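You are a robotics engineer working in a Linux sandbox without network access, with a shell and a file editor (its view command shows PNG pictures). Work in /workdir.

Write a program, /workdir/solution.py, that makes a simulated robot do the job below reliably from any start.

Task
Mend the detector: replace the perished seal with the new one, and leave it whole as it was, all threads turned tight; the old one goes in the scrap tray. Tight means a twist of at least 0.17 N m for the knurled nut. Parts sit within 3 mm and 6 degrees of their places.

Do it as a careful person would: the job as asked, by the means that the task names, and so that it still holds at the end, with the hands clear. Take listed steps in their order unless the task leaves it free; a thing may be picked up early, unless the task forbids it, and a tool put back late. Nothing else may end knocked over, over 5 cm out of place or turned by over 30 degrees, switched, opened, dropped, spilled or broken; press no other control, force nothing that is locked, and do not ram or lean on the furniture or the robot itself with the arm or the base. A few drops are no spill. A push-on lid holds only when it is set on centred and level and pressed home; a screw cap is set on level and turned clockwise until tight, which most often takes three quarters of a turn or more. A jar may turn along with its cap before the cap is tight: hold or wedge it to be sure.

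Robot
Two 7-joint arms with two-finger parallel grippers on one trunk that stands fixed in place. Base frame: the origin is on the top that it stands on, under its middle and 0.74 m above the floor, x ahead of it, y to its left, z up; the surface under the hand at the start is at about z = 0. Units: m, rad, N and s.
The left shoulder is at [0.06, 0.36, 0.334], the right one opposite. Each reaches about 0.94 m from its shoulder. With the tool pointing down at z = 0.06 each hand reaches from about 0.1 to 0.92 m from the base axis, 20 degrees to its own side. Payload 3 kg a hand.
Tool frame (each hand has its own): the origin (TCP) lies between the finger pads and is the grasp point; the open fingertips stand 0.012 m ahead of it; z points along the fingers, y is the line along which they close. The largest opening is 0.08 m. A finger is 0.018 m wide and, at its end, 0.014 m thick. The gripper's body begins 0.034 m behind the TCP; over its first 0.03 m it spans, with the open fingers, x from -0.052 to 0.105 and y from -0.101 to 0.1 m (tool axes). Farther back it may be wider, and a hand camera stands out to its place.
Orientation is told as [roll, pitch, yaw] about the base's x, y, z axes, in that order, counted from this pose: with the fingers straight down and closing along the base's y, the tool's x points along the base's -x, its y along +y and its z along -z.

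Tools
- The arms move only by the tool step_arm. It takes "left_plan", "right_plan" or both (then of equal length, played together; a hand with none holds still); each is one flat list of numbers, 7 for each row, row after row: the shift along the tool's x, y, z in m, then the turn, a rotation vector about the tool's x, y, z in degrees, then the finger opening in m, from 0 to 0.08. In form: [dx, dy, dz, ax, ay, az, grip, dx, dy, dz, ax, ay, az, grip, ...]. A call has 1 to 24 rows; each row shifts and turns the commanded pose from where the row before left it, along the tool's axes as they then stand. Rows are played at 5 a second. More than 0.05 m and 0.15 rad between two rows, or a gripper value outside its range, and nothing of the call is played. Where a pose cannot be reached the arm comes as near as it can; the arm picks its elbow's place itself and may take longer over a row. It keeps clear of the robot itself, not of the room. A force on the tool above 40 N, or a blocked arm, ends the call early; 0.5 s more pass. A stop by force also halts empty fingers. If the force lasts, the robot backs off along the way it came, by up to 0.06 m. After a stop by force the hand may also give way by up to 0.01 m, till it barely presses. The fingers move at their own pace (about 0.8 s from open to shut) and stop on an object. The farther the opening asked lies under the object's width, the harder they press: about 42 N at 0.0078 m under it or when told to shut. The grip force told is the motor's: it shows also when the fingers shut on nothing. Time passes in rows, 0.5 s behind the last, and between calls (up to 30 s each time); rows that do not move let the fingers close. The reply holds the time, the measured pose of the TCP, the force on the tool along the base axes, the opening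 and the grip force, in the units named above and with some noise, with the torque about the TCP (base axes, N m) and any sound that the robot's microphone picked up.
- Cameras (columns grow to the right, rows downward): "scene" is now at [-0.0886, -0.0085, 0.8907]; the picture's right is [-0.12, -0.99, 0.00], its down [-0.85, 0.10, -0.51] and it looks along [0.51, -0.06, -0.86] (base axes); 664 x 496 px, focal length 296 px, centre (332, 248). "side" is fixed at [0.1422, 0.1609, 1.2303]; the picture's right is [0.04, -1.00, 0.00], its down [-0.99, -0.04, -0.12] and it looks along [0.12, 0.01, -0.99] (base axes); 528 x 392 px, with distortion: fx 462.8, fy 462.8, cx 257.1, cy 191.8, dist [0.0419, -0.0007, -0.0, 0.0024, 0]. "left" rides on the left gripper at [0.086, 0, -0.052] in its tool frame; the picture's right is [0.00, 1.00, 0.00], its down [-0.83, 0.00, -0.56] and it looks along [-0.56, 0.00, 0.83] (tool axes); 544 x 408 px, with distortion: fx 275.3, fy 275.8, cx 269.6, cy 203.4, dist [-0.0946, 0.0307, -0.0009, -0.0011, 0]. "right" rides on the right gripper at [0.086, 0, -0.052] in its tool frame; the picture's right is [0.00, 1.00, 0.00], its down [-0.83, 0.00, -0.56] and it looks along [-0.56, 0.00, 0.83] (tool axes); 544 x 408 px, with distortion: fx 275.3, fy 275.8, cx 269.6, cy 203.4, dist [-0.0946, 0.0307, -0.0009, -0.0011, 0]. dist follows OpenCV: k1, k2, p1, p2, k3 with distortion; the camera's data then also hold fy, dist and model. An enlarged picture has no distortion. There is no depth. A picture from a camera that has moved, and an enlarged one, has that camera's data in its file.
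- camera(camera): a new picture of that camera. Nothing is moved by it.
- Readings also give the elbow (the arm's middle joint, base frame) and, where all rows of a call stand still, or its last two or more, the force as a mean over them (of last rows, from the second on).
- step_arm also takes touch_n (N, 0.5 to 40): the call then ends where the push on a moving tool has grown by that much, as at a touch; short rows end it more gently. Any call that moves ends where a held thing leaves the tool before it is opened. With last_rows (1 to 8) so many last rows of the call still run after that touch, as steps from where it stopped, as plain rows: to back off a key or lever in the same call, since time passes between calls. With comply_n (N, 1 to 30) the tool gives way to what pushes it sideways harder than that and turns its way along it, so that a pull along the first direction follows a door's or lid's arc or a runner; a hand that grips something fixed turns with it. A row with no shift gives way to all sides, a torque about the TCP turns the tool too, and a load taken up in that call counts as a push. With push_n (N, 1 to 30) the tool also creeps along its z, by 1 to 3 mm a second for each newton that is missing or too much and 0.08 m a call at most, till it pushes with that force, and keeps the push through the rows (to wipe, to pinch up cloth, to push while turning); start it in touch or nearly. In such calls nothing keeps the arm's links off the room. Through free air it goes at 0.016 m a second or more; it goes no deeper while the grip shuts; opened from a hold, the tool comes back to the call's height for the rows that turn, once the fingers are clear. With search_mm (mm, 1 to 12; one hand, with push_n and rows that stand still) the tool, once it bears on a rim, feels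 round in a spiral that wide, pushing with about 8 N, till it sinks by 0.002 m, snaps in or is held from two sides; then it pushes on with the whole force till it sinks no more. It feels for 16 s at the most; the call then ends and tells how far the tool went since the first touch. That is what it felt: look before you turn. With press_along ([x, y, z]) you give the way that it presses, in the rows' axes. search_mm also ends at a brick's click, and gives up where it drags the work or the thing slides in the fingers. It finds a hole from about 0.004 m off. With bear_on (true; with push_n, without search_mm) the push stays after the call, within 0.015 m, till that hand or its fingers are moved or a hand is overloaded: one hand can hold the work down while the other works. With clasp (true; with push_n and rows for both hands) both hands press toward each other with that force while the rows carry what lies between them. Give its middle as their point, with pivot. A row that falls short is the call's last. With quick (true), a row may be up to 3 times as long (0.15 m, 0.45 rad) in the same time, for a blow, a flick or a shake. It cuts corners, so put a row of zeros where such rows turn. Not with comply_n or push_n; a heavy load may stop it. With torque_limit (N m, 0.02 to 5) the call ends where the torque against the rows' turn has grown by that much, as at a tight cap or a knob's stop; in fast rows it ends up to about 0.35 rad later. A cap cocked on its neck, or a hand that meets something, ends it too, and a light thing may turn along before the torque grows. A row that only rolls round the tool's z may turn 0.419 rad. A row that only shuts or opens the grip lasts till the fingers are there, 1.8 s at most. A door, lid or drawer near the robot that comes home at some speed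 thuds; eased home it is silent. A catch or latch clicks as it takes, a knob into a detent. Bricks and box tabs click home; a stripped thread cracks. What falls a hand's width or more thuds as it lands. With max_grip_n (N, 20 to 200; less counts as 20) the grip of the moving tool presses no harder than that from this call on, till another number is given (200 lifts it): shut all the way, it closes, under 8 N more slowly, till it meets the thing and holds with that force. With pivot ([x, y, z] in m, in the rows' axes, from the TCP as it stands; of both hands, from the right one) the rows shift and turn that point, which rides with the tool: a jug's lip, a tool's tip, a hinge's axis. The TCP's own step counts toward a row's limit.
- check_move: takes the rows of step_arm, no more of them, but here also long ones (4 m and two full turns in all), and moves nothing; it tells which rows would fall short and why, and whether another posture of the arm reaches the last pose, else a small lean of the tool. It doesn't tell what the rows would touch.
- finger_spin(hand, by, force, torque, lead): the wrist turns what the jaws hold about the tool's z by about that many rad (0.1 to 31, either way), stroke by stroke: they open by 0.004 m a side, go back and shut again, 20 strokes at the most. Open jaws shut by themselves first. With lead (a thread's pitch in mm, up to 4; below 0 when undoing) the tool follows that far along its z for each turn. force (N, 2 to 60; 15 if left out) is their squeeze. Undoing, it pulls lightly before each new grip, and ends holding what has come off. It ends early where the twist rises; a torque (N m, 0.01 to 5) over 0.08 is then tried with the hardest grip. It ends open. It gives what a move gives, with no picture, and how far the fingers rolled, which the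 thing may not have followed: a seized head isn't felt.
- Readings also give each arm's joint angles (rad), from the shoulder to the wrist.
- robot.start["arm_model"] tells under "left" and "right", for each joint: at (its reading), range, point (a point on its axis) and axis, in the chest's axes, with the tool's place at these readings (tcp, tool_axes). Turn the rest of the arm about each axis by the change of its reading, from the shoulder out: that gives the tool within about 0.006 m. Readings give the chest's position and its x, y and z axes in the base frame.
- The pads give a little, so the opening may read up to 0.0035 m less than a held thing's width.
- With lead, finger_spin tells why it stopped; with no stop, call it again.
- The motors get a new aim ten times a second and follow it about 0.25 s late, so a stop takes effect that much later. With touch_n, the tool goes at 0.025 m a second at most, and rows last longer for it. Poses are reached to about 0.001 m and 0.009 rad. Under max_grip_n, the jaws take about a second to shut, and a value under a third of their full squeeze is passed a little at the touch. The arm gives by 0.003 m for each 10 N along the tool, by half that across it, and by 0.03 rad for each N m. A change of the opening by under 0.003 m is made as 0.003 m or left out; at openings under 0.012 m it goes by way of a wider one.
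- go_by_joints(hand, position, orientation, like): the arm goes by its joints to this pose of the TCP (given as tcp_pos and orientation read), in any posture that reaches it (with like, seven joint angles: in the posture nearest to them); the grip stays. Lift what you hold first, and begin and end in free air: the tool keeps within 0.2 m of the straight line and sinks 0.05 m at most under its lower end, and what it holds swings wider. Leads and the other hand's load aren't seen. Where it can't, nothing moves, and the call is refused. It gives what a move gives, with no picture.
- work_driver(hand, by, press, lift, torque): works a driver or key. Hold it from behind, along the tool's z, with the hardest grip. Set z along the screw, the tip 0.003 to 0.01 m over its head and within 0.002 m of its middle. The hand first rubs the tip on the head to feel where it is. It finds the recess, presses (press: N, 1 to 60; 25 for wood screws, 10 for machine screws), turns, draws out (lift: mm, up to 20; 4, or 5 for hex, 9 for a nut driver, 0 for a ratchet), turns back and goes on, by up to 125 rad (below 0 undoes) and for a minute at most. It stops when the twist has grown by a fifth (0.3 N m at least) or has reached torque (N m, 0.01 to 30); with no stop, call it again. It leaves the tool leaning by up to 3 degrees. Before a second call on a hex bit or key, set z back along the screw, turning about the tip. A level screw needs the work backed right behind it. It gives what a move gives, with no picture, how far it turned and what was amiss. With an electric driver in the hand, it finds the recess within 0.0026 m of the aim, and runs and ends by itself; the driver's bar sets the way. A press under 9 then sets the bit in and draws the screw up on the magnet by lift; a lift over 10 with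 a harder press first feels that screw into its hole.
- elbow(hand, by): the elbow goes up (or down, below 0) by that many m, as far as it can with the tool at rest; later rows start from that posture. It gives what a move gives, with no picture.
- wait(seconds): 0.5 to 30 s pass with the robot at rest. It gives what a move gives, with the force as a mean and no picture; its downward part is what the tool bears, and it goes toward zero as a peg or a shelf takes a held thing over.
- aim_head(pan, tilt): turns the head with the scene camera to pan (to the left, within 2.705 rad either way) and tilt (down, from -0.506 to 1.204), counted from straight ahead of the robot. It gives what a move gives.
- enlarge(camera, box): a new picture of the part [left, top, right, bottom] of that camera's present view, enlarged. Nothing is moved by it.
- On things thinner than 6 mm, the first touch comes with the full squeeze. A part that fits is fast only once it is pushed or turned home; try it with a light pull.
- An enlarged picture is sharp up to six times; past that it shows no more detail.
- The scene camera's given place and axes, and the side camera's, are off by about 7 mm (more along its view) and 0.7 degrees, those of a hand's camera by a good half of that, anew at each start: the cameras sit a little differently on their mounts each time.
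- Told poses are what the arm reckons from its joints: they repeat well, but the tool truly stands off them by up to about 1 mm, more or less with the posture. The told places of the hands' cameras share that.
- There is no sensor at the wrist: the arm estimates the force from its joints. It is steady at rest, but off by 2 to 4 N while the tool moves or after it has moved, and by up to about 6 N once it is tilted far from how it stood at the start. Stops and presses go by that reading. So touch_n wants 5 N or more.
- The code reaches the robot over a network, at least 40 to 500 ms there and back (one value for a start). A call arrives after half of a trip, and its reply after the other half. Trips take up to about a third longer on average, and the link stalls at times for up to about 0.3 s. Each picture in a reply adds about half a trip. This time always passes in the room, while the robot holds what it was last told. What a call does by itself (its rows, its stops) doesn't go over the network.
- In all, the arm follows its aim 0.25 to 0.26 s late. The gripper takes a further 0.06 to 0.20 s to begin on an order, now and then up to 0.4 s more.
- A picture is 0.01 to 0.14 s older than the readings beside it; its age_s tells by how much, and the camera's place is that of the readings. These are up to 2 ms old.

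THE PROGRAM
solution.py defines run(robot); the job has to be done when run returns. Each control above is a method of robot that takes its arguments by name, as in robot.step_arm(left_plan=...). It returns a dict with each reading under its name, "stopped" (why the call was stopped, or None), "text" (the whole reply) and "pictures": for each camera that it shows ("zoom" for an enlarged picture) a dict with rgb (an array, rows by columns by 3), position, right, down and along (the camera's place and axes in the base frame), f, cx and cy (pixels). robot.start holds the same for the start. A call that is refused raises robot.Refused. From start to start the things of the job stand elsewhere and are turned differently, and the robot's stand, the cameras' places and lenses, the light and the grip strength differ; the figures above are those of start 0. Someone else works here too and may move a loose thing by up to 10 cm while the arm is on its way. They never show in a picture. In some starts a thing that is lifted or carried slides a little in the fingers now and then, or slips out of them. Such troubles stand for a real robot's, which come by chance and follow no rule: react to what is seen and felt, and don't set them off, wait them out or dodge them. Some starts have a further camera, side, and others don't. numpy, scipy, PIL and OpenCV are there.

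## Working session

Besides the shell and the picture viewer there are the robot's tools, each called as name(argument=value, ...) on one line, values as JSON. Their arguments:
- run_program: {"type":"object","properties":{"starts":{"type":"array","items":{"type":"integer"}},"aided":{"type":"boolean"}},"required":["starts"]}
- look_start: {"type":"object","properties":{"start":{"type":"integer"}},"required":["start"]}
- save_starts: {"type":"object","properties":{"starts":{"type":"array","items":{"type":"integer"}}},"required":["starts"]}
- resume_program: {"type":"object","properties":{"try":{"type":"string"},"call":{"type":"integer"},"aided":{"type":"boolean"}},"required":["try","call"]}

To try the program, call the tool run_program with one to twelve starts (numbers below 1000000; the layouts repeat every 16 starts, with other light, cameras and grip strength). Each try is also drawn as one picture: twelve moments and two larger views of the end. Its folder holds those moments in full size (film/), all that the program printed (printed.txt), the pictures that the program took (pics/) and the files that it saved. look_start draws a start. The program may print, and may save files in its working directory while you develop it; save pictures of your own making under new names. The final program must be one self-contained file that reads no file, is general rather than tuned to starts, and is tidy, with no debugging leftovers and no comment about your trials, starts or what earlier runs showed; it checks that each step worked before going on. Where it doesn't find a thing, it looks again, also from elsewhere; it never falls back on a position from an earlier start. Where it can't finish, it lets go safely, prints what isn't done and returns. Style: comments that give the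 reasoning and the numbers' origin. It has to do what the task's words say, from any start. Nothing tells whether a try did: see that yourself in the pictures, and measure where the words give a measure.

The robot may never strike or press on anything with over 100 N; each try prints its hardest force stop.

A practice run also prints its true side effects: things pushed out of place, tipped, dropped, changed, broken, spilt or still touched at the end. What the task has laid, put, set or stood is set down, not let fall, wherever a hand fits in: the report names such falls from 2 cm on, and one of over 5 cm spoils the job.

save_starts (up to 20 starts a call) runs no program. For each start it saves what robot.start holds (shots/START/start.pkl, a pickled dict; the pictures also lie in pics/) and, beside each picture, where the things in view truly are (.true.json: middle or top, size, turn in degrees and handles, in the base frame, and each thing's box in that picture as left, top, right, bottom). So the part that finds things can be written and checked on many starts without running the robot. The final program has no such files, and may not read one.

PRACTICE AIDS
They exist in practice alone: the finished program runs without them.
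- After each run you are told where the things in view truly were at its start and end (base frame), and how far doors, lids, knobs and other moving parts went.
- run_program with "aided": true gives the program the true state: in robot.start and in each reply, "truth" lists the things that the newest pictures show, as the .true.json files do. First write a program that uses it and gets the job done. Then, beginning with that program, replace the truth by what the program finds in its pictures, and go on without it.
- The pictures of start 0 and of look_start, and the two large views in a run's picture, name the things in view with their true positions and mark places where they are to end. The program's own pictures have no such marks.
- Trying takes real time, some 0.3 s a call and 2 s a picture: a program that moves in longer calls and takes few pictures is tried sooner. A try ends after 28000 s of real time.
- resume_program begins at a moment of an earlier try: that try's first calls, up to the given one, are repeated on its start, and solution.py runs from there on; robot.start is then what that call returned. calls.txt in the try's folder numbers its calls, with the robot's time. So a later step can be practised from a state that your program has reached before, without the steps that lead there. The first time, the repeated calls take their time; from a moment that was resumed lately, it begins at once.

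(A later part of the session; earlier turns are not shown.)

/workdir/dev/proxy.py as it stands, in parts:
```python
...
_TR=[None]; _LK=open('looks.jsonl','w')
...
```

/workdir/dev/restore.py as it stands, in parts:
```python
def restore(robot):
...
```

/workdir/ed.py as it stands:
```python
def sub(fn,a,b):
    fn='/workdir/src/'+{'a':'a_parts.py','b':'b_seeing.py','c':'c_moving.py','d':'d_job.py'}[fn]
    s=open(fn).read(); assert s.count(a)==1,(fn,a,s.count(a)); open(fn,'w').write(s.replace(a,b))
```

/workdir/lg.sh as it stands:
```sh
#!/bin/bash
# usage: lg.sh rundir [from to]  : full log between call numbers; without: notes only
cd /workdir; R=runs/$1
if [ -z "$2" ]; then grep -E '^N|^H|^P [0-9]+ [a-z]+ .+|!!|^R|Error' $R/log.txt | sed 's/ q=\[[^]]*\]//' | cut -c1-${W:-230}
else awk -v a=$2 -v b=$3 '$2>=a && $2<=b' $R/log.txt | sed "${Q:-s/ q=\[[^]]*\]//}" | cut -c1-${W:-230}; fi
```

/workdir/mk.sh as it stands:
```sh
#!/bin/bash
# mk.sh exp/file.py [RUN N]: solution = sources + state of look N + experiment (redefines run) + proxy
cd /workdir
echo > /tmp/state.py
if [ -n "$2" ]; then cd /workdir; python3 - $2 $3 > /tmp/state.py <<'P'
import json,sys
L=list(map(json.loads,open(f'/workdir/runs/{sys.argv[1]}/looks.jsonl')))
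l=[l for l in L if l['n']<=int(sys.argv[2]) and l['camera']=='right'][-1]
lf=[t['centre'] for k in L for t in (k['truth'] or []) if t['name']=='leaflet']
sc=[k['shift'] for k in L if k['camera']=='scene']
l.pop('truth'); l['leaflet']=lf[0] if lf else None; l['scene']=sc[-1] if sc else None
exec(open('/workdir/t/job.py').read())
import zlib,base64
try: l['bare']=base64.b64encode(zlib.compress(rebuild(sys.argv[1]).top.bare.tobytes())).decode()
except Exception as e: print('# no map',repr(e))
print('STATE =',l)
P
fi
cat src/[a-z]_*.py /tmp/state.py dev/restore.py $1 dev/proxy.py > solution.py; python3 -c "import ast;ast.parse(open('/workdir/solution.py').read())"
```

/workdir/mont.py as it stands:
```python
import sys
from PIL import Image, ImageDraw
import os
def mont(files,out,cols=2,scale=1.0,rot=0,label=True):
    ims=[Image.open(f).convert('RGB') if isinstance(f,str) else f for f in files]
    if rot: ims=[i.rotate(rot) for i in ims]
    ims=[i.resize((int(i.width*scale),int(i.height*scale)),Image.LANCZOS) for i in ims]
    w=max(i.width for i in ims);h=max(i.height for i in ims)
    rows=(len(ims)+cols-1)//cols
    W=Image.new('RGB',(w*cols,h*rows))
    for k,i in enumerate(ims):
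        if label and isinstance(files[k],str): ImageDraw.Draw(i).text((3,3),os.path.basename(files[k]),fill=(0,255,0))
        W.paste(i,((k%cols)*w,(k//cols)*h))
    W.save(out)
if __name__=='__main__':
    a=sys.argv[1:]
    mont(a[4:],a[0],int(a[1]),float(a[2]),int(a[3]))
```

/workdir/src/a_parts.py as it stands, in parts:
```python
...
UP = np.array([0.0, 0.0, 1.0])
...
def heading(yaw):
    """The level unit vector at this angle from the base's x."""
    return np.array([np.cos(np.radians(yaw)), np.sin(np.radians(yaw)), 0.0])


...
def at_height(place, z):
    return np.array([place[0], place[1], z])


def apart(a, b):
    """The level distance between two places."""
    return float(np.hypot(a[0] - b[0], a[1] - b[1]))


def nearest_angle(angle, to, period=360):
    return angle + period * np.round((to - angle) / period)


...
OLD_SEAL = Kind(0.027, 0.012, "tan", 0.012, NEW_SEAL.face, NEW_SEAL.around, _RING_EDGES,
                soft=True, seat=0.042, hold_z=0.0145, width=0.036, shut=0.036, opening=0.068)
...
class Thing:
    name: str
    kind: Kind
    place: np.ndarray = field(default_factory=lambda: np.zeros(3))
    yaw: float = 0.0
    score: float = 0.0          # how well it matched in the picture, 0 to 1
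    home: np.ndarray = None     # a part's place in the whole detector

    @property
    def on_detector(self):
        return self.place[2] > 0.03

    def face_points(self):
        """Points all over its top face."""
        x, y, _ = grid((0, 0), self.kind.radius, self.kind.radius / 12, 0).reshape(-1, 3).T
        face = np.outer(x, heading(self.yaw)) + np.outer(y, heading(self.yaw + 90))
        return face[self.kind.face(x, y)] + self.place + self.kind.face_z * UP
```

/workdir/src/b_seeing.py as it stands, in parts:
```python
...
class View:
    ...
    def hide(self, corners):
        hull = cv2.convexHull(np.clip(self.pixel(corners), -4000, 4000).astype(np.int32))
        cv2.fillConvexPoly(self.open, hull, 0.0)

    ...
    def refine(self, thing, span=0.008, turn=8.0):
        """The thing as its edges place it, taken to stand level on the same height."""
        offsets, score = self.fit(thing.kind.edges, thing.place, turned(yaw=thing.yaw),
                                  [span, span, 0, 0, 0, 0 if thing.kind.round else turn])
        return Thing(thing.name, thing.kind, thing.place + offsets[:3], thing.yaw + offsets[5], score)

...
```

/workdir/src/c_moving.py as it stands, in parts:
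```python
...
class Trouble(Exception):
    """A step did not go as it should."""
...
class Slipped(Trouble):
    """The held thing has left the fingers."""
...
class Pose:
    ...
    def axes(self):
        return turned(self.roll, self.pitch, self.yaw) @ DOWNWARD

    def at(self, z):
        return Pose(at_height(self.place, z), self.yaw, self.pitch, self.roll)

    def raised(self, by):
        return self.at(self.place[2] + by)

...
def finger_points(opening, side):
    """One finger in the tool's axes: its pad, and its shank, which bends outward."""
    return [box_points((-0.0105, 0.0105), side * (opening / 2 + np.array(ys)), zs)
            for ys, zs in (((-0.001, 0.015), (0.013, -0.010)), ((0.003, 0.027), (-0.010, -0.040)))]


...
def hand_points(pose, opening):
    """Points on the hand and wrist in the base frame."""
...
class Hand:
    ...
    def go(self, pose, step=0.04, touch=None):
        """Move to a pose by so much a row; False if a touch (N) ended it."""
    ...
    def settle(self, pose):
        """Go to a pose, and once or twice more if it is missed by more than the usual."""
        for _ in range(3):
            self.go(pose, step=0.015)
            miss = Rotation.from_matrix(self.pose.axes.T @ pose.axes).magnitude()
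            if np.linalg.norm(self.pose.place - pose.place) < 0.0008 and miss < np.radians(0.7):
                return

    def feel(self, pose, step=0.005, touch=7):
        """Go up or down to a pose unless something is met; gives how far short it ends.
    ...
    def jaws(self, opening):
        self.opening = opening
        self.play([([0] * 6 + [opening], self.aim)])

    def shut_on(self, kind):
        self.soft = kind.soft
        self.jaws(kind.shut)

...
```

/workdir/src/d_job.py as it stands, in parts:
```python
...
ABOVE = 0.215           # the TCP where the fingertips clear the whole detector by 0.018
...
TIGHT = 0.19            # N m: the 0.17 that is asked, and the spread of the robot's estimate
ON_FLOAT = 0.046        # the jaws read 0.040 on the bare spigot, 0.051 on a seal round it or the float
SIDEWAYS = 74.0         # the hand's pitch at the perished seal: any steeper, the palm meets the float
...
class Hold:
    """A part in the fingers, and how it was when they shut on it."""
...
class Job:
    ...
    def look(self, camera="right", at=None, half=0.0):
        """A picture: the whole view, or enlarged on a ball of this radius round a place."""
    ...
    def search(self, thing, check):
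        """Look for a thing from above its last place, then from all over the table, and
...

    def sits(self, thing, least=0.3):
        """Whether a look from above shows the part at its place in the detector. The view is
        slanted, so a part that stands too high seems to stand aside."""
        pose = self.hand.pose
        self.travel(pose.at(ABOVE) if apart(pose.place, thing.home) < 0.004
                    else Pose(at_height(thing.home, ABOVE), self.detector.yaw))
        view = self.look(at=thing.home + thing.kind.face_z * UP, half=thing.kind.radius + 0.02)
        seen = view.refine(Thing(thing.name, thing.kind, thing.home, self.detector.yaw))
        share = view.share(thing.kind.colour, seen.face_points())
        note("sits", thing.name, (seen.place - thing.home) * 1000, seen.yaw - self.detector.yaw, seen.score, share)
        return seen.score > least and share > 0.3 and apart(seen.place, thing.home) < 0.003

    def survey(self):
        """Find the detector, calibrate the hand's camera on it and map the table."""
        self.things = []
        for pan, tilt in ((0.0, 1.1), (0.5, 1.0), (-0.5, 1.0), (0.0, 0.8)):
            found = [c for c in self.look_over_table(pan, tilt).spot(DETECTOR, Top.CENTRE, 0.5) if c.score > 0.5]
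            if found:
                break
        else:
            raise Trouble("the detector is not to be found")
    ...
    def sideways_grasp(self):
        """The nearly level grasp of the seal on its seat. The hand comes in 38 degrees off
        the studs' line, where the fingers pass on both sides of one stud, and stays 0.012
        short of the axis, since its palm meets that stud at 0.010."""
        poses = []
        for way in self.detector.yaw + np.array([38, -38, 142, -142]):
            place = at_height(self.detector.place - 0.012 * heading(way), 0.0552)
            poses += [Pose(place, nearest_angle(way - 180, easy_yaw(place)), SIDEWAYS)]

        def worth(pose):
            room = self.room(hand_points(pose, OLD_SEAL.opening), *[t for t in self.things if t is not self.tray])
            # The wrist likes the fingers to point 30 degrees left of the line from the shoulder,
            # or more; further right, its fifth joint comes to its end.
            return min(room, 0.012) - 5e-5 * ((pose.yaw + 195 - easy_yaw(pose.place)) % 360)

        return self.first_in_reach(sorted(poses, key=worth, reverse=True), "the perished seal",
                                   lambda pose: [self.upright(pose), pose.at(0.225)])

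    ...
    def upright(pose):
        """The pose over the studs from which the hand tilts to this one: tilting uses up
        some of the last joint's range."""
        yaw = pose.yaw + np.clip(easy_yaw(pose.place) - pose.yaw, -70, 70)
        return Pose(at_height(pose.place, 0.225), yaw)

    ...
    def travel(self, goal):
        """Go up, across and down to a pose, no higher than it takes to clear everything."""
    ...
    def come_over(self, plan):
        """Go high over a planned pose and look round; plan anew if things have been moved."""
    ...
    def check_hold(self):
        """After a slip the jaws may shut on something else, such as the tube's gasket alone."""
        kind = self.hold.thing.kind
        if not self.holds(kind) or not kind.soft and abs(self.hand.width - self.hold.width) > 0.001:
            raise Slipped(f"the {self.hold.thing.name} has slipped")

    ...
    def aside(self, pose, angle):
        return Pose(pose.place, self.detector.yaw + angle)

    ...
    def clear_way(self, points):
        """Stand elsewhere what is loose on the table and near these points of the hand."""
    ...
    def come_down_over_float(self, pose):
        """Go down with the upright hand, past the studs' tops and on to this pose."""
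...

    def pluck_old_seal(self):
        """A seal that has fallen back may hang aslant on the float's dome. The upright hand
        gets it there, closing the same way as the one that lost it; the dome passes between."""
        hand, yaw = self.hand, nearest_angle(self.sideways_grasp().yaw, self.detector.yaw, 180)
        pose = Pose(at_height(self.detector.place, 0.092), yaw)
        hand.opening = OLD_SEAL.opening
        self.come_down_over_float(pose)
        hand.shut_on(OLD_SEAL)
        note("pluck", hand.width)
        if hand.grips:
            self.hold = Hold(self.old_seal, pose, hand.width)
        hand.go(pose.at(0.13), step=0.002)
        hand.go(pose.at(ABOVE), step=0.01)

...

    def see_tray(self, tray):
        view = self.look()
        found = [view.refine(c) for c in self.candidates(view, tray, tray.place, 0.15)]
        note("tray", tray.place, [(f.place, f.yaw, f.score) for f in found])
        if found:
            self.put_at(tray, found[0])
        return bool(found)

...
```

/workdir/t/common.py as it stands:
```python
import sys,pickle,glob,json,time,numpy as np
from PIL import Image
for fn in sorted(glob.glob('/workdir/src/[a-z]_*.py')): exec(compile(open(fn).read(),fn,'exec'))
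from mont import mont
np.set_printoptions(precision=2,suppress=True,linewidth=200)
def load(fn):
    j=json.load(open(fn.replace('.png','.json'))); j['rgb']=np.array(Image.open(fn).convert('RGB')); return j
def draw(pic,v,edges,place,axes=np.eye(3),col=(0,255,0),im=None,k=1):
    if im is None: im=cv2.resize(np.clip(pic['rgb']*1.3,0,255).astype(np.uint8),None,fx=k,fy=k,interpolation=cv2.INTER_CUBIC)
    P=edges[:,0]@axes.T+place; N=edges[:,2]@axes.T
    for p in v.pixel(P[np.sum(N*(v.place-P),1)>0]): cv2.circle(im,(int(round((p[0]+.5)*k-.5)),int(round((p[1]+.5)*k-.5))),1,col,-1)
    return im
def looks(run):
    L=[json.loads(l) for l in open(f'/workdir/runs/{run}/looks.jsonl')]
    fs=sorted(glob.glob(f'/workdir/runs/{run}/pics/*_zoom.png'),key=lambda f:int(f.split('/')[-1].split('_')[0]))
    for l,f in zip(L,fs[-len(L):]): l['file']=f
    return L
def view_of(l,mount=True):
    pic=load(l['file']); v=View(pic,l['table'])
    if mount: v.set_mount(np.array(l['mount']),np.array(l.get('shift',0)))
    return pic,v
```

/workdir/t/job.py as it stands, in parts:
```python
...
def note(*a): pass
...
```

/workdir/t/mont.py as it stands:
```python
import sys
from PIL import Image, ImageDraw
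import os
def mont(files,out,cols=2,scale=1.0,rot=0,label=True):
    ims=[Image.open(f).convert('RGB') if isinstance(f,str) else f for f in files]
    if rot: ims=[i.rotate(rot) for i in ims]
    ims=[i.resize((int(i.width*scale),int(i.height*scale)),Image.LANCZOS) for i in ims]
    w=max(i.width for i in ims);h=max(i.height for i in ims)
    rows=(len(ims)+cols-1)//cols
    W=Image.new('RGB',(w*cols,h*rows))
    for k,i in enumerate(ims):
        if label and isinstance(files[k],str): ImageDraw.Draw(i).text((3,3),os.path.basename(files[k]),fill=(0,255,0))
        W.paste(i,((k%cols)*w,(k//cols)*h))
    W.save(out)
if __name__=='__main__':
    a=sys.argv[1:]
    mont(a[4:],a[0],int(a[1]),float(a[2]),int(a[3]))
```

```bash
cd /workdir; python3 - <<'P'
from ed import sub
sub('d','ON_FLOAT = 0.046  ','ON_FLOAT = 0.049  ')
sub('d','''        """The nearly level grasp of the seal on its seat. The hand comes in 38 degrees off
        the studs' line, where the fingers pass on both sides of one stud, and stays 0.012
        short of the axis, since its palm meets that stud at 0.010."""
        poses = []
        for way in self.detector.yaw + np.array([38, -38, 142, -142]):
            place = at_height(self.detector.place - 0.012 * heading(way), 0.0552)
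''','''        """The nearly level grasp of the seal on its seat. The hand comes in 47 degrees off
        the studs' line, where the fingers pass on both sides of one stud, and stays 0.008
        short of the axis, since its palm meets that stud at 0.006."""
        poses = []
        for way in self.detector.yaw + np.array([47, -47, 133, -133]):
            place = at_height(self.detector.place - 0.008 * heading(way), 0.0552)
''')
sub('c','''    @property
    def angles(self):''','''    def moved(self, by):
        return Pose(self.place + by, self.yaw, self.pitch, self.roll)

    @property
    def angles(self):''')
old=open('src/d_job.py').read()
a=old.index('    def pluck_old_seal(self):'); b=old.index('    def see_tray(self, tray):')
new='''    def stud_side(self, pose):
        """Whether the studs' line is turned anticlockwise (1) or clockwise (-1) from the hand."""
        return np.sign(nearest_angle(self.detector.yaw, pose.yaw, 180) - pose.yaw)

    def pluck_old_seal(self):
        """A seal that has fallen back may hang aslant on the float's dome. The upright hand
        gets it there, closing the same way as the one that lost it; the dome passes between."""
        hand = self.hand
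        pose = Pose(at_height(self.detector.place, 0.092),
                    self.detector.yaw - 39 * self.stud_side(self.sideways_grasp()))
        hand.opening = OLD_SEAL.opening
        self.come_down_over_float(pose)
        hand.jaws(0.044)                # any further, a seal that gives way would pinch the float
        if hand.width > ON_FLOAT:
            hand.shut_on(OLD_SEAL)
        note("pluck", hand.width)
        hand.go(pose.at(0.135), step=0.002)
        hand.shut_on(OLD_SEAL)
        hand.go(pose.at(ABOVE), step=0.01)
        if hand.grips:
            self.hold = Hold(self.old_seal, pose, hand.width)

    def shut_on_old_seal(self, pose):
        """Come down to this pose and shut; False, with the jaws open again, if it is not there."""
        hand = self.hand
        # Stopped 0.0045 short, the fingers' lower edges still overlap the seal by 0.003.
        if hand.feel(pose, step=0.002) > 0.0045:
            raise Trouble("the hand met something on the way down to the perished seal")
        hand.shut_on(OLD_SEAL)
        if hand.width > ON_FLOAT:
            return True
        hand.jaws(OLD_SEAL.opening)
        return False

    def tip_old_seal(self, grasp):
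        """On its seat the seal is to be had only by the pads' lower corners. It would drop out
        of those when it leaves the float, for it goes oval at once and sinks by some mm. So
        lean it on the spigot's rim, 0.017 high; gives the grasp that it has then."""
        hand, back = self.hand, 0.0045 * heading(grasp.yaw)
        up = grasp.moved(hand.pose.place - grasp.place).raised(0.021)
        if hand.feel(up, step=0.004, touch=15):
            raise Trouble("the perished seal does not come up")
        hand.go(up.moved(back))
        hand.go(up.moved(back).raised(-0.003))
        hand.jaws(OLD_SEAL.opening)
        return grasp.moved(back)

    def lift_old_seal(self):
        hand = self.hand
        seated = not self.retries or self.sits(self.old_seal, 0.5)
        if not seated:
            self.pluck_old_seal()
            if self.hold:
                return
        self.come_over(lambda: self.upright(self.sideways_grasp()))
        grasp = self.sideways_grasp()
        self.clear_way(hand_points(grasp, OLD_SEAL.opening))
        hand.opening = OLD_SEAL.opening
        self.travel(self.upright(grasp))
        note("sideways", grasp.place, grasp.yaw)
        hand.go(grasp.at(0.225))
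        hand.settle(grasp.at(0.195))
        if hand.feel(grasp.at(0.075)):
            raise Trouble("the hand met something on the way down between the studs")
        self.draw_old_seal(grasp, seated)
        hand.go(hand.aim.at(0.225), step=0.01)

    def draw_old_seal(self, grasp, seated):
        hand = self.hand
        if seated and self.shut_on_old_seal(grasp):
            grasp = self.tip_old_seal(grasp)
        # One that has fallen back by itself may lean across the hand, with one side higher.
        if not any(self.shut_on_old_seal(grasp.raised(rise)) for rise in (0.002, 0.008)):
            self.old_seal.place = at_height(self.old_seal.place, 0)
            raise Trouble("the perished seal is no longer on its seat")
        self.hold = Hold(self.old_seal, hand.pose, hand.width)
        # As the seal goes oval, a finger's shank would press the near stud: step its way.
        clear = grasp.moved(0.004 * self.stud_side(grasp) * heading(grasp.yaw + 90))
        if (hand.feel(grasp.at(0.075), step=0.004, touch=15)
                or hand.feel(clear.at(0.09), step=0.004, touch=15) or hand.width < ON_FLOAT):
            raise Slipped("the perished seal does not come up")
        self.look()
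        hand.feel(clear.at(0.13), step=0.002, touch=15)
        self.check_hold()

'''
open('src/d_job.py','w').write(old[:a]+new+old[b:])
P
cat > exp/e13.py <<'P'
def run(robot):
    job=restore(robot); hand=job.hand; hand.opening=0.068; hand.soft=True
    g=job.sideways_grasp()
    hand.go(hand.pose.at(0.075)); hand.go(g.at(0.075),step=0.002,touch=7)
    for i in range(10):
        job.hold=None; job.look()
        t=[t for t in _TR[0] if t['name']=='perished seal']
        z=t[0]['centre'][2] if t else last
        last=z
        note('CYCLE',i,z)
        try:
            if z>0.07:
                hand.go(g.at(0.225)); hand.go(job.upright(g))
                job.pluck_old_seal(); job.look()
                note('RESULT pluck',hand.width,hand.grips)
                if job.hold: hand.go(hand.pose.at(0.12),step=0.01); hand.jaws(0.068); job.hold=None
                hand.go(hand.pose.at(0.225)); hand.opening=0.068; hand.go(job.upright(g)); hand.go(g.at(0.225)); hand.settle(g.at(0.195)); hand.feel(g.at(0.13))
                continue
            if z<0.04: return
            hand.feel(g.at(0.075))
            job.draw_old_seal(g,z<0.052)
            hand.go(hand.aim.at(0.15),step=0.01); job.look()
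            note('RESULT',hand.width,hand.grips)
            hand.go(g.at(0.15).moved(0.004*job.stud_side(g)*heading(g.yaw+90)+[0,0.003,0.0015][i%3]*heading(g.yaw)))
            hand.feel(hand.aim.at(0.118))
        except Trouble as t:
            note('RESULT LOST',t)
        with contextlib.suppress(Slipped): hand.jaws(0.068)
        hand.go(g.at(0.125))
P
./mk.sh exp/e13.py 049_start46 157
```

```text
(no output)
```

resume_program(try="049_start46", call=164, aided=true)

```text
start 46: the program ran to its end; ended at 769 s after 211 calls; force stops 0; side effects: none; picture: runs/060_start46/film.png
truly, at the start (base frame, m): seal middle [0.288, 0.078, 0.006], turned 22.0 degrees; sight tube middle [0.185, 0.19, 0.094], turned -90.0 degrees; vent head middle [0.185, 0.19, 0.164], turned -90.0 degrees; knurled nut middle [0.185, 0.231, 0.163], turned -90.0 degrees; knurled nut middle [0.185, 0.149, 0.163], turned -90.0 degrees; perished seal middle [0.185, 0.19, 0.048], turned -90.0 degrees; scrap tray top [0.161, -0.17, 0.004], turned -126.0 degrees; leaflet middle [0.448, 0.422, 0.133], turned -81.0 degrees
truly, at the end (base frame, m): detector float middle [0.185, 0.19, 0.073], turned -90.0 degrees; sight tube middle [0.359, -0.087, 0.04], turned -80.0 degrees; top gasket middle [0.359, -0.087, 0.082], turned -80.0 degrees; vent head middle [0.435, -0.009, 0.021], turned -92.0 degrees; knurled nut middle [0.21, -0.01, 0.008], turned 82.0 degrees; knurled nut middle [0.185, 0.04, 0.008], turned 56.0 degrees; perished seal middle [0.198, 0.167, 0.087], turned 179.0 degrees; scrap tray top [0.161, -0.17, 0.004], turned -126.0 degrees; leaflet middle [0.448, 0.422, 0.133], turned -81.0 degrees; scrap tray middle [0.161, -0.17, 0.011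], turned -126.0 degrees; door lever middle [0.672, 1.062, 0.281], turned to -0.0 degrees (shut 0.0, open 40.0)
truly, parts that move: door lever turns from 0 (shut) to 40 (open) degrees: -0 at the start, -0 to -0 on the way, -0 at the end
```

```bash
cd /workdir; ./lg.sh 060_start46 4 20 | cut -c1-130;  ./lg.sh 060_start46 21 300 | grep -E '^P|^H|^N|!!|TOUCH' | cut -c1-130
```

```text
m 5 t=357.1 1 [193.6 180.2 75.0] [-0.3 74.1 -52.4] F[1.5 -2.8 -4.6] Mz=-0.03 w=68.3 gf=0.1   
m 6 t=358.3 3 [191.7 184.5 74.1] [0.3 74.0 -42.5] F[1.1 -1.2 -3.8] Mz=0.03 w=68.3 gf=0.0 {'touch_n': 7}  
P 7 right 
N 7 t=358.3 CYCLE 0 0.048
m 8 t=359.4 1 [191.8 184.3 75.0] [0.3 74.0 -42.6] F[1.6 -2.6 -3.7] Mz=-0.08 w=68.3 gf=0.0 {'touch_n': 7}  
m 9 t=362.1 10 [191.7 184.7 54.5] [0.4 74.0 -42.5] F[2.2 -1.0 -2.4] Mz=0.18 w=68.3 gf=0.0 {'touch_n': 7}  
m 10 t=363.4 1 [191.6 184.6 54.5] [0.3 74.0 -43.1] F[1.9 0.1 -2.5] Mz=0.12 w=51.4 gf=34.7   
m 11 t=365.3 6 [191.6 184.1 75.8] [0.4 74.0 -43.1] F[1.7 -0.9 -3.9] Mz=0.02 w=51.4 gf=35.2 {'touch_n': 15}  
m 12 t=366.1 1 [195.0 181.8 75.6] [-1.1 73.7 -43.9] F[1.0 -0.4 -3.3] Mz=0.14 w=51.4 gf=35.2   
m 13 t=367.0 1 [195.1 181.8 74.1] [0.5 74.4 -42.4] F[1.4 -1.4 3.2] Mz=-0.03 w=51.4 gf=34.9   
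m 14 t=368.7 1 [195.1 181.8 74.1] [0.5 74.4 -42.4] F[1.1 -0.6 -2.4] Mz=-0.03 w=68.4 gf=0.1   
m 15 t=371.1 9 [194.9 180.5 55.8] [-0.8 73.4 -44.1] F[1.2 -0.4 -3.6] Mz=0.05 w=68.4 gf=0.2 {'touch_n': 7}  
m 16 t=372.2 1 [196.0 181.3 56.2] [-0.7 73.3 -44.0] F[2.3 1.4 -2.2] Mz=-0.10 w=51.9 gf=35.4   
m 17 t=373.9 5 [193.4 181.2 74.4] [0.3 74.4 -42.7] F[2.0 -2.7 -3.7] Mz=-0.26 w=51.8 gf=35.5 {'touch_n': 15}  
m 18 t=375.3 4 [192.7 178.2 89.8] [0.0 73.8 -43.2] F[2.0 -1.3 -3.2] Mz=0.01 w=51.8 gf=34.6 {'touch_n': 15}  
P 19 right float[185 189 73] old[184 185 94]t25
H 19 perished seal [7.1 -1.0 0.9] tilt 25 w 51.8
m 20 t=378.1 21 [192.5 178.2 109.2] [0.0 73.8 -43.2] F[0.3 -1.6 -5.1] Mz=-0.02 w=34.3 gf=5.2 {'touch_n': 15} !! stopped in row 11 
m 21 t=379.3 11 [192.2 178.0 115.6] [0.0 73.8 -43.3] F[1.2 -1.0 -4.9] Mz=-0.03 w=36.2 gf=15.7 {'touch_n': 15} !! stopped in row 4 
m 22 t=381.2 8 [191.8 178.9 125.1] [-0.2 73.9 -43.4] F[0.3 -1.1 -3.6] Mz=-0.10 w=34.0 gf=0.1 {'touch_n': 15} !! stopped in row 7 (
N 22 t=381.2 RESULT LOST a part has slipped out of the fingers
P 25 right float[184 190 73] old[189 184 88]t58
N 25 t=383.1 CYCLE 1 0.088
N 36 t=404.3 pluck 0.053
m 37 t=407.3 22 [185.9 190.0 116.1] [-0.1 0.0 128.8] F[-0.5 0.3 -2.7] Mz=0.02 w=34.8 gf=3.8  !! stopped in row 13 (right hand): th
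P 41 right float[184 191 73] old[190 183 205]t58
H 41 perished seal [7.7 1.2 1.5] tilt 58 w 34.8
N 41 t=413.3 RESULT pluck 0.0348 True
P 50 right float[185 190 73] old[198 167 87]t98
N 50 t=431.8 CYCLE 2 0.087
N 61 t=453.0 pluck 0.0438
P 65 right 
N 65 t=461.5 RESULT pluck 0.0357 False
P 72 right 
N 72 t=475.9 CYCLE 3 0.087
N 82 t=496.0 pluck 0.0438
P 86 right 
N 86 t=504.6 RESULT pluck 0.0357 False
P 92 right 
N 92 t=517.9 CYCLE 4 0.087
N 102 t=537.9 pluck 0.0438
P 106 right 
N 106 t=546.5 RESULT pluck 0.0357 False
P 112 right 
N 112 t=559.8 CYCLE 5 0.087
N 122 t=579.8 pluck 0.0438
P 126 right 
N 126 t=588.4 RESULT pluck 0.0357 False
P 132 right 
N 132 t=601.5 CYCLE 6 0.087
N 142 t=621.7 pluck 0.0438
P 146 right 
N 146 t=630.2 RESULT pluck 0.0357 False
P 152 right 
N 152 t=643.4 CYCLE 7 0.087
N 162 t=663.5 pluck 0.0438
P 166 right 
N 166 t=672.1 RESULT pluck 0.0357 False
P 172 right 
N 172 t=685.3 CYCLE 8 0.087
N 182 t=705.4 pluck 0.0438
P 186 right 
N 186 t=713.8 RESULT pluck 0.0357 False
P 192 right 
N 192 t=727.1 CYCLE 9 0.087
N 202 t=747.3 pluck 0.0438
P 206 right 
N 206 t=755.9 RESULT pluck 0.0357 False
```

```bash
cd /workdir; cat > /tmp/a.py <<'P'
import re,glob,numpy as np
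for d in sorted(glob.glob('/workdir/runs/059_*')):
    L=open(d+'/log.txt').read().split('\n'); i=[k for k,l in enumerate(L) if ' sideways ' in l][0]
    yaw=np.radians(float(L[i].split()[-1])); h=np.array([np.cos(yaw),np.sin(yaw)]); g=np.array([float(v) for v in re.findall(r'[\d.]+',L[i].split('[')[1])[:2]])*1000
    M=[]
    for l in L[i:i+26]:
        if l.startswith('m '):
            p=np.array([float(v) for v in l.split('[')[1].split(']')[0].split()]); w=float(re.search(r'w=([\d.]+)',l)[1]); gf=float(re.search(r'gf=([\d.]+)',l)[1])
            M.append((round((p[:2]-g)@h,1),p[2],w,gf,'!' if '!!' in l else ''))
    k=[j for j,m in enumerate(M) if m[3]>20][0]
    print(d[-7:],' '.join(f'{a}/{z:.0f}/{w}{s}' for a,z,w,gf,s in M[k:k+10]))
P
python3 /tmp/a.py; cat > /tmp/b.py <<'P'
exec(open('/workdir/t/common.py').read())
for run in ('056_start46','058_start46','060_start46','054_start46'):
    for l in looks(run):
        if l['camera']!='right' or l['place'][2]>0.09 or l['width']<0.055: continue
        pic,v=view_of(l); pose=Pose(np.array(l['place']),*l['angles'])
        for piece in finger_points(l['width'],1)+finger_points(l['width'],-1): v.hide(piece@pose.axes.T+pose.place)
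        home=np.array(l['things'][0][1])+[0,0,.042]
        s=v.refine(Thing('x',OLD_SEAL,home,90))
        t=[t for t in l['truth'] if t['name']=='perished seal']
        print(run,l['n'],round(l['place'][2],3),(s.place-home)*1000,round(s.score,2),t and (t[0]['centre'],t[0]['tilt']))
P
python3 /tmp/b.py
```

```text
start13 1.2/56/51.2 -0.8/77/51.2 3.0/76/51.2 2.9/73/51.2 2.8/73/68.2 1.1/58/68.2 1.5/58/51.5 -0.0/90/51.4 -0.3/112/34.6! -0.2/130/34.6
start22 0.3/55/51.3 0.1/77/51.3 3.3/76/51.3 2.6/73/51.3 2.4/73/68.3 0.9/58/68.3 0.8/58/51.8 0.6/90/51.8 -0.3/112/34.8! -0.4/130/34.8
start25 -0.1/56/51.5 0.4/76/51.5 3.1/76/51.5 2.0/73/51.5 2.0/73/68.3 1.8/58/68.3 1.8/58/51.9 -0.6/90/51.9 -0.2/111/34.3! -0.4/130/34.3
start38 0.5/55/51.2 -0.4/77/51.2 3.6/76/51.2 2.5/73/51.2 2.4/73/68.2 1.3/57/68.2 1.5/57/51.2 -0.0/90/51.2 -0.3/121/34.6! 0.2/130/34.6
start41 0.7/55/51.2 -0.6/77/51.2 3.2/76/51.2 2.4/72/51.2 4.0/72/68.2 -0.5/59/68.2 -0.7/59/51.2 -0.2/90/51.2 0.2/122/34.9! 0.0/130/34.9
start42 0.7/55/51.3 -1.2/76/51.3 3.8/75/51.3 2.4/72/51.3 2.4/72/68.2 1.7/58/68.2 1.7/58/51.0 -0.3/90/51.0 -0.2/120/27.1! 1.6/128/28.6
start43 0.6/56/51.2 -0.6/77/51.2 3.2/76/51.2 3.0/73/51.2 4.4/71/68.3 -0.5/59/68.3 -0.2/59/51.9 -0.2/90/51.9 -0.7/110/34.5! 0.3/130/34.6
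start44 1.1/56/51.2 -1.0/77/51.2 3.4/76/51.2 2.5/73/51.2 4.0/72/68.2 -0.4/59/68.2 -0.1/59/51.2 0.2/90/51.2 -0.3/124/36.5! 0.2/130/36.8
start45 0.6/56/51.3 -0.4/77/51.3 3.2/77/51.3 2.8/73/51.3 2.7/73/68.3 1.0/57/68.3 0.7/58/51.2 -0.3/90/51.2 -0.7/125/35.6! -0.2/130/35.6
start46 0.8/55/51.3 -0.5/76/51.3 3.5/76/51.3 2.9/73/51.3 3.0/73/68.3 0.7/57/68.3 0.8/58/51.2 0.2/89/51.2 -0.0/123/35.9! 0.0/130/35.9
start47 1.0/55/51.2 -0.4/76/51.2 3.3/76/51.2 2.3/73/51.2 3.7/71/68.2 -0.2/59/68.2 0.0/59/51.5 -0.4/90/51.5 -0.2/114/35.7! -0.2/130/35.6
start48 0.3/55/51.2 -0.7/76/51.2 3.1/76/51.2 2.1/73/51.2 2.3/73/51.2 2.4/73/68.3 2.9/58/68.3 3.2/58/51.4 -0.7/90/51.4 -0.5/107/34.9!
056_start46 24 0.084 [-7.82  6.18  0.  ] 0.61 ([0.184, 0.192, 0.061], 22)
056_start46 40 0.06 [-8.09  3.89  0.  ] 0.45 ([0.184, 0.192, 0.06], 20)
056_start46 58 0.069 [ 4.53 -2.04  0.  ] 0.42 ([0.182, 0.193, 0.062], 24)
056_start46 75 0.062 [-6.51  9.36  0.  ] 0.48 ([0.182, 0.192, 0.062], 24)
056_start46 93 0.066 [ 1.64 -2.26  0.  ] 0.41 ([0.183, 0.192, 0.061], 24)
056_start46 109 0.058 [-5.73  2.71  0.  ] 0.45 ([0.184, 0.191, 0.06], 17)
056_start46 126 0.06 [-2.09  5.5   0.  ] 0.49 ([0.184, 0.191, 0.06], 16)
056_start46 143 0.061 [-2.19  6.06  0.  ] 0.47 ([0.184, 0.191, 0.06], 16)
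058_start46 9 0.072 [-4.4   0.72  0.  ] 0.53 ([0.186, 0.189, 0.06], 18)
058_start46 22 0.06 [-1.52  5.43  0.  ] 0.53 ([0.186, 0.187, 0.06], 25)
058_start46 36 0.063 [0.9  3.44 0.  ] 0.53 ([0.186, 0.187, 0.06], 26)
058_start46 49 0.062 [-2.36  6.64  0.  ] 0.49 ([0.187, 0.187, 0.061], 27)
058_start46 62 0.06 [-3.74  0.34  0.  ] 0.42 ([0.187, 0.188, 0.061], 26)
058_start46 75 0.061 [-1.51  5.44  0.  ] 0.5 ([0.187, 0.188, 0.06], 24)
058_start46 89 0.064 [-1.19  6.    0.  ] 0.53 ([0.188, 0.186, 0.063], 19)
058_start46 102 0.059 [-1.48  5.64  0.  ] 0.53 ([0.187, 0.187, 0.06], 25)
060_start46 7 0.074 [0.16 0.07 0.  ] 0.65 ([0.185, 0.19, 0.048], 0)
054_start46 15 0.055 [-2.06  5.31  0.  ] 0.47 ([0.187, 0.188, 0.06], 23)
054_start46 26 0.055 [-1.94  6.1   0.  ] 0.49 ([0.182, 0.191, 0.061], 23)
054_start46 39 0.055 [-4.23  4.85  0.  ] 0.39 ([0.096, 0.127, 0.006], 180)
```

```bash
cd /workdir; python3 - <<'P'
from ed import sub
sub('d','''The hand comes in 47 degrees off
        the studs' line, where the fingers pass on both sides of one stud, and stays 0.008
        short of the axis, since its palm meets that stud at 0.006."""
        poses = []
        for way in self.detector.yaw + np.array([47, -47, 133, -133]):
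            place = at_height(self.detector.place - 0.008 * heading(way), 0.0552)
''','''The hand comes in 38 degrees off
        the studs' line, where the fingers pass on both sides of one stud, and stays 0.012
        short of the axis, since its palm meets that stud at 0.010."""
        poses = []
        for way in self.detector.yaw + np.array([38, -38, 142, -142]):
            place = at_height(self.detector.place - 0.012 * heading(way), 0.0552)
''')
old=open('src/d_job.py').read()
a=old.index('    def sits(self, thing, least=0.3):'); b=old.index('    def survey(self):')
old=old[:a]+'''    def off_home(self, thing, least=0.3):
        """How far from its place in the detector a part seems to stand, and whether it shows
        well there. The view is slanted, so a part that stands too high seems to stand aside."""
        view = self.look(at=thing.home + thing.kind.face_z * UP, half=thing.kind.radius + 0.02)
        seen = view.refine(Thing(thing.name, thing.kind, thing.home, self.detector.yaw))
        share = view.share(thing.kind.colour, seen.face_points())
        note("sits", thing.name, (seen.place - thing.home) * 1000, seen.yaw - self.detector.yaw, seen.score, share)
        return seen.place - thing.home, seen.score > least and share > 0.3

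    def sits(self, thing, least=0.3):
        """Whether a look from above shows the part at its place in the detector."""
        pose = self.hand.pose
        self.travel(pose.at(ABOVE) if apart(pose.place, thing.home) < 0.004
                    else Pose(at_height(thing.home, ABOVE), self.detector.yaw))
        offset, shows = self.off_home(thing, least)
        return shows and np.linalg.norm(offset) < 0.003

'''+old[b:]
a=old.index('    def tip_old_seal(self, grasp):'); b=old.index('    def see_tray(self, tray):')
new='''    def tip_old_seal(self, grasp):
        """On its seat the seal is to be had only by the pads' lower corners. It may drop out
        of those when it leaves the float, for it goes oval at once and sinks by some mm. So
        draw it back and lean it on the spigot's rim, which is 0.017 high. True if it was moved."""
        hand = self.hand
        for count in range(3):
            if np.linalg.norm(self.off_home(self.old_seal)[0]) > 0.002 or not self.shut_on_old_seal(grasp):
                return count > 0
            up = grasp.at(hand.pose.place[2] + 0.021)
            if hand.feel(up, step=0.004, touch=15):
                raise Trouble("the perished seal does not come up")
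            back = up.moved(0.005 * heading(up.yaw))
            hand.go(back)
            hand.go(back.raised(-0.003))
            hand.jaws(OLD_SEAL.opening)
        return True

    def draw_old_seal(self, grasp, offset):
        """From between the studs, take the seal, which seemed this far off its seat, off the float."""
        hand, pose = self.hand, grasp
        if self.tip_old_seal(grasp):
            pose = grasp.moved(0.0015 * heading(grasp.yaw))
        elif offset @ heading(grasp.yaw) < 0:
            # It leans away from the hand. Further round, the palm lets the tips get 0.004
            # deeper, but the seal must not go oval there: a finger's shank would press the stud.
            yaw = grasp.yaw - 9 * self.stud_side(grasp)
            pose = Pose(at_height(self.detector.place + 0.008 * heading(yaw), grasp.place[2]), yaw, SIDEWAYS)
            hand.go(pose.at(0.075), step=0.002)
        # One that has fallen back by itself may lean across the hand, with one side higher.
        if not any(self.shut_on_old_seal(pose.raised(rise)) for rise in (0.002, 0.008)):
            self.old_seal.place = at_height(self.old_seal.place, 0)
            raise Trouble("the perished seal is no longer on its seat")
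        self.hold = Hold(self.old_seal, hand.pose, hand.width)
        if (hand.feel(pose.at(0.075), step=0.004, touch=15)
                or hand.feel(grasp.at(0.09), step=0.004, touch=15) or hand.width < ON_FLOAT):
            raise Slipped("the perished seal does not come up")
        self.look()
        hand.feel(grasp.at(0.13), step=0.002, touch=15)
        self.check_hold()

    def lift_old_seal(self):
        hand, offset = self.hand, np.zeros(3)
        if self.retries and not self.sits(self.old_seal, 0.5):
            offset, _ = self.off_home(self.old_seal)
            self.pluck_old_seal()
            if self.hold:
                return
        self.come_over(lambda: self.upright(self.sideways_grasp()))
        grasp = self.sideways_grasp()
        self.clear_way(hand_points(grasp, OLD_SEAL.opening))
        hand.opening = OLD_SEAL.opening
        self.travel(self.upright(grasp))
        note("sideways", grasp.place, grasp.yaw)
        hand.go(grasp.at(0.225))
        hand.settle(grasp.at(0.195))
        if hand.feel(grasp.at(0.075)):
            raise Trouble("the hand met something on the way down between the studs")
        self.draw_old_seal(grasp, offset)
        hand.go(grasp.at(0.225), step=0.01)

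'''
open('src/d_job.py','w').write(old[:a]+new+old[b:])
P
cat > exp/e13.py <<'P'
def run(robot):
    job=restore(robot); hand=job.hand; hand.opening=0.068; hand.soft=True
    g=job.sideways_grasp()
    hand.go(g.at(0.075),step=0.002,touch=7)
    for i in range(12):
        job.hold=None; job.look()
        t=[t for t in _TR[0] if t['name']=='perished seal']
        c=np.array(t[0]['centre']) if t else c
        z=c[2]
        note('CYCLE',i,c)
        if z<0.04 or z>0.07: return
        try:
            off=np.zeros(3)
            if i:
                hand.go(g.at(0.225)); hand.go(job.upright(g)); job.sits(job.old_seal); off,_=job.off_home(job.old_seal)
                note('ALONG seen',off@heading(g.yaw)*1000,'true',(c-job.detector.place)@heading(g.yaw)*1000)
                hand.go(job.upright(g)); hand.go(g.at(0.225)); hand.settle(g.at(0.195))
            hand.feel(g.at(0.075))
            job.draw_old_seal(g,off)
            hand.go(g.at(0.15),step=0.01); job.look()
            note('RESULT',hand.width,hand.grips)
            hand.feel(g.at(0.085))
        except Trouble as t:
            note('RESULT LOST',t)
        with contextlib.suppress(Slipped): hand.jaws(0.068)
        hand.go(g.at(0.125))
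P
./mk.sh exp/e13.py 049_start46 157
```

```text
(no output)
```

resume_program(try="049_start46", call=164, aided=true)

```text
start 46: the program ran to its end; ended at 827 s after 278 calls; force stops 0; side effects: none; picture: runs/061_start46/film.png
truly, at the start (base frame, m): seal middle [0.288, 0.078, 0.006], turned 22.0 degrees; sight tube middle [0.185, 0.19, 0.094], turned -90.0 degrees; vent head middle [0.185, 0.19, 0.164], turned -90.0 degrees; knurled nut middle [0.185, 0.231, 0.163], turned -90.0 degrees; knurled nut middle [0.185, 0.149, 0.163], turned -90.0 degrees; perished seal middle [0.185, 0.19, 0.048], turned -90.0 degrees; scrap tray top [0.161, -0.17, 0.004], turned -126.0 degrees; leaflet middle [0.448, 0.422, 0.133], turned -81.0 degrees
truly, at the end (base frame, m): detector float middle [0.182, 0.192, 0.075], turned -68.0 degrees; sight tube middle [0.359, -0.087, 0.04], turned -80.0 degrees; top gasket middle [0.359, -0.087, 0.082], turned -80.0 degrees; vent head middle [0.435, -0.009, 0.021], turned -92.0 degrees; knurled nut middle [0.21, -0.01, 0.008], turned 82.0 degrees; knurled nut middle [0.185, 0.04, 0.008], turned 56.0 degrees; perished seal middle [0.177, 0.197, 0.087], turned -162.0 degrees; scrap tray top [0.161, -0.17, 0.004], turned -126.0 degrees; leaflet middle [0.448, 0.422, 0.133], turned -81.0 degrees; scrap tray middle [0.161, -0.17, 0.011], turned -126.0 degrees; door lever middle [0.672, 1.062, 0.281], turned to -0.0 degrees (shut 0.0, open 40.0)
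truly, parts that move: door lever turns from 0 (shut) to 40 (open) degrees: -0 at the start, -0 to -0 on the way, -0 at the end
```

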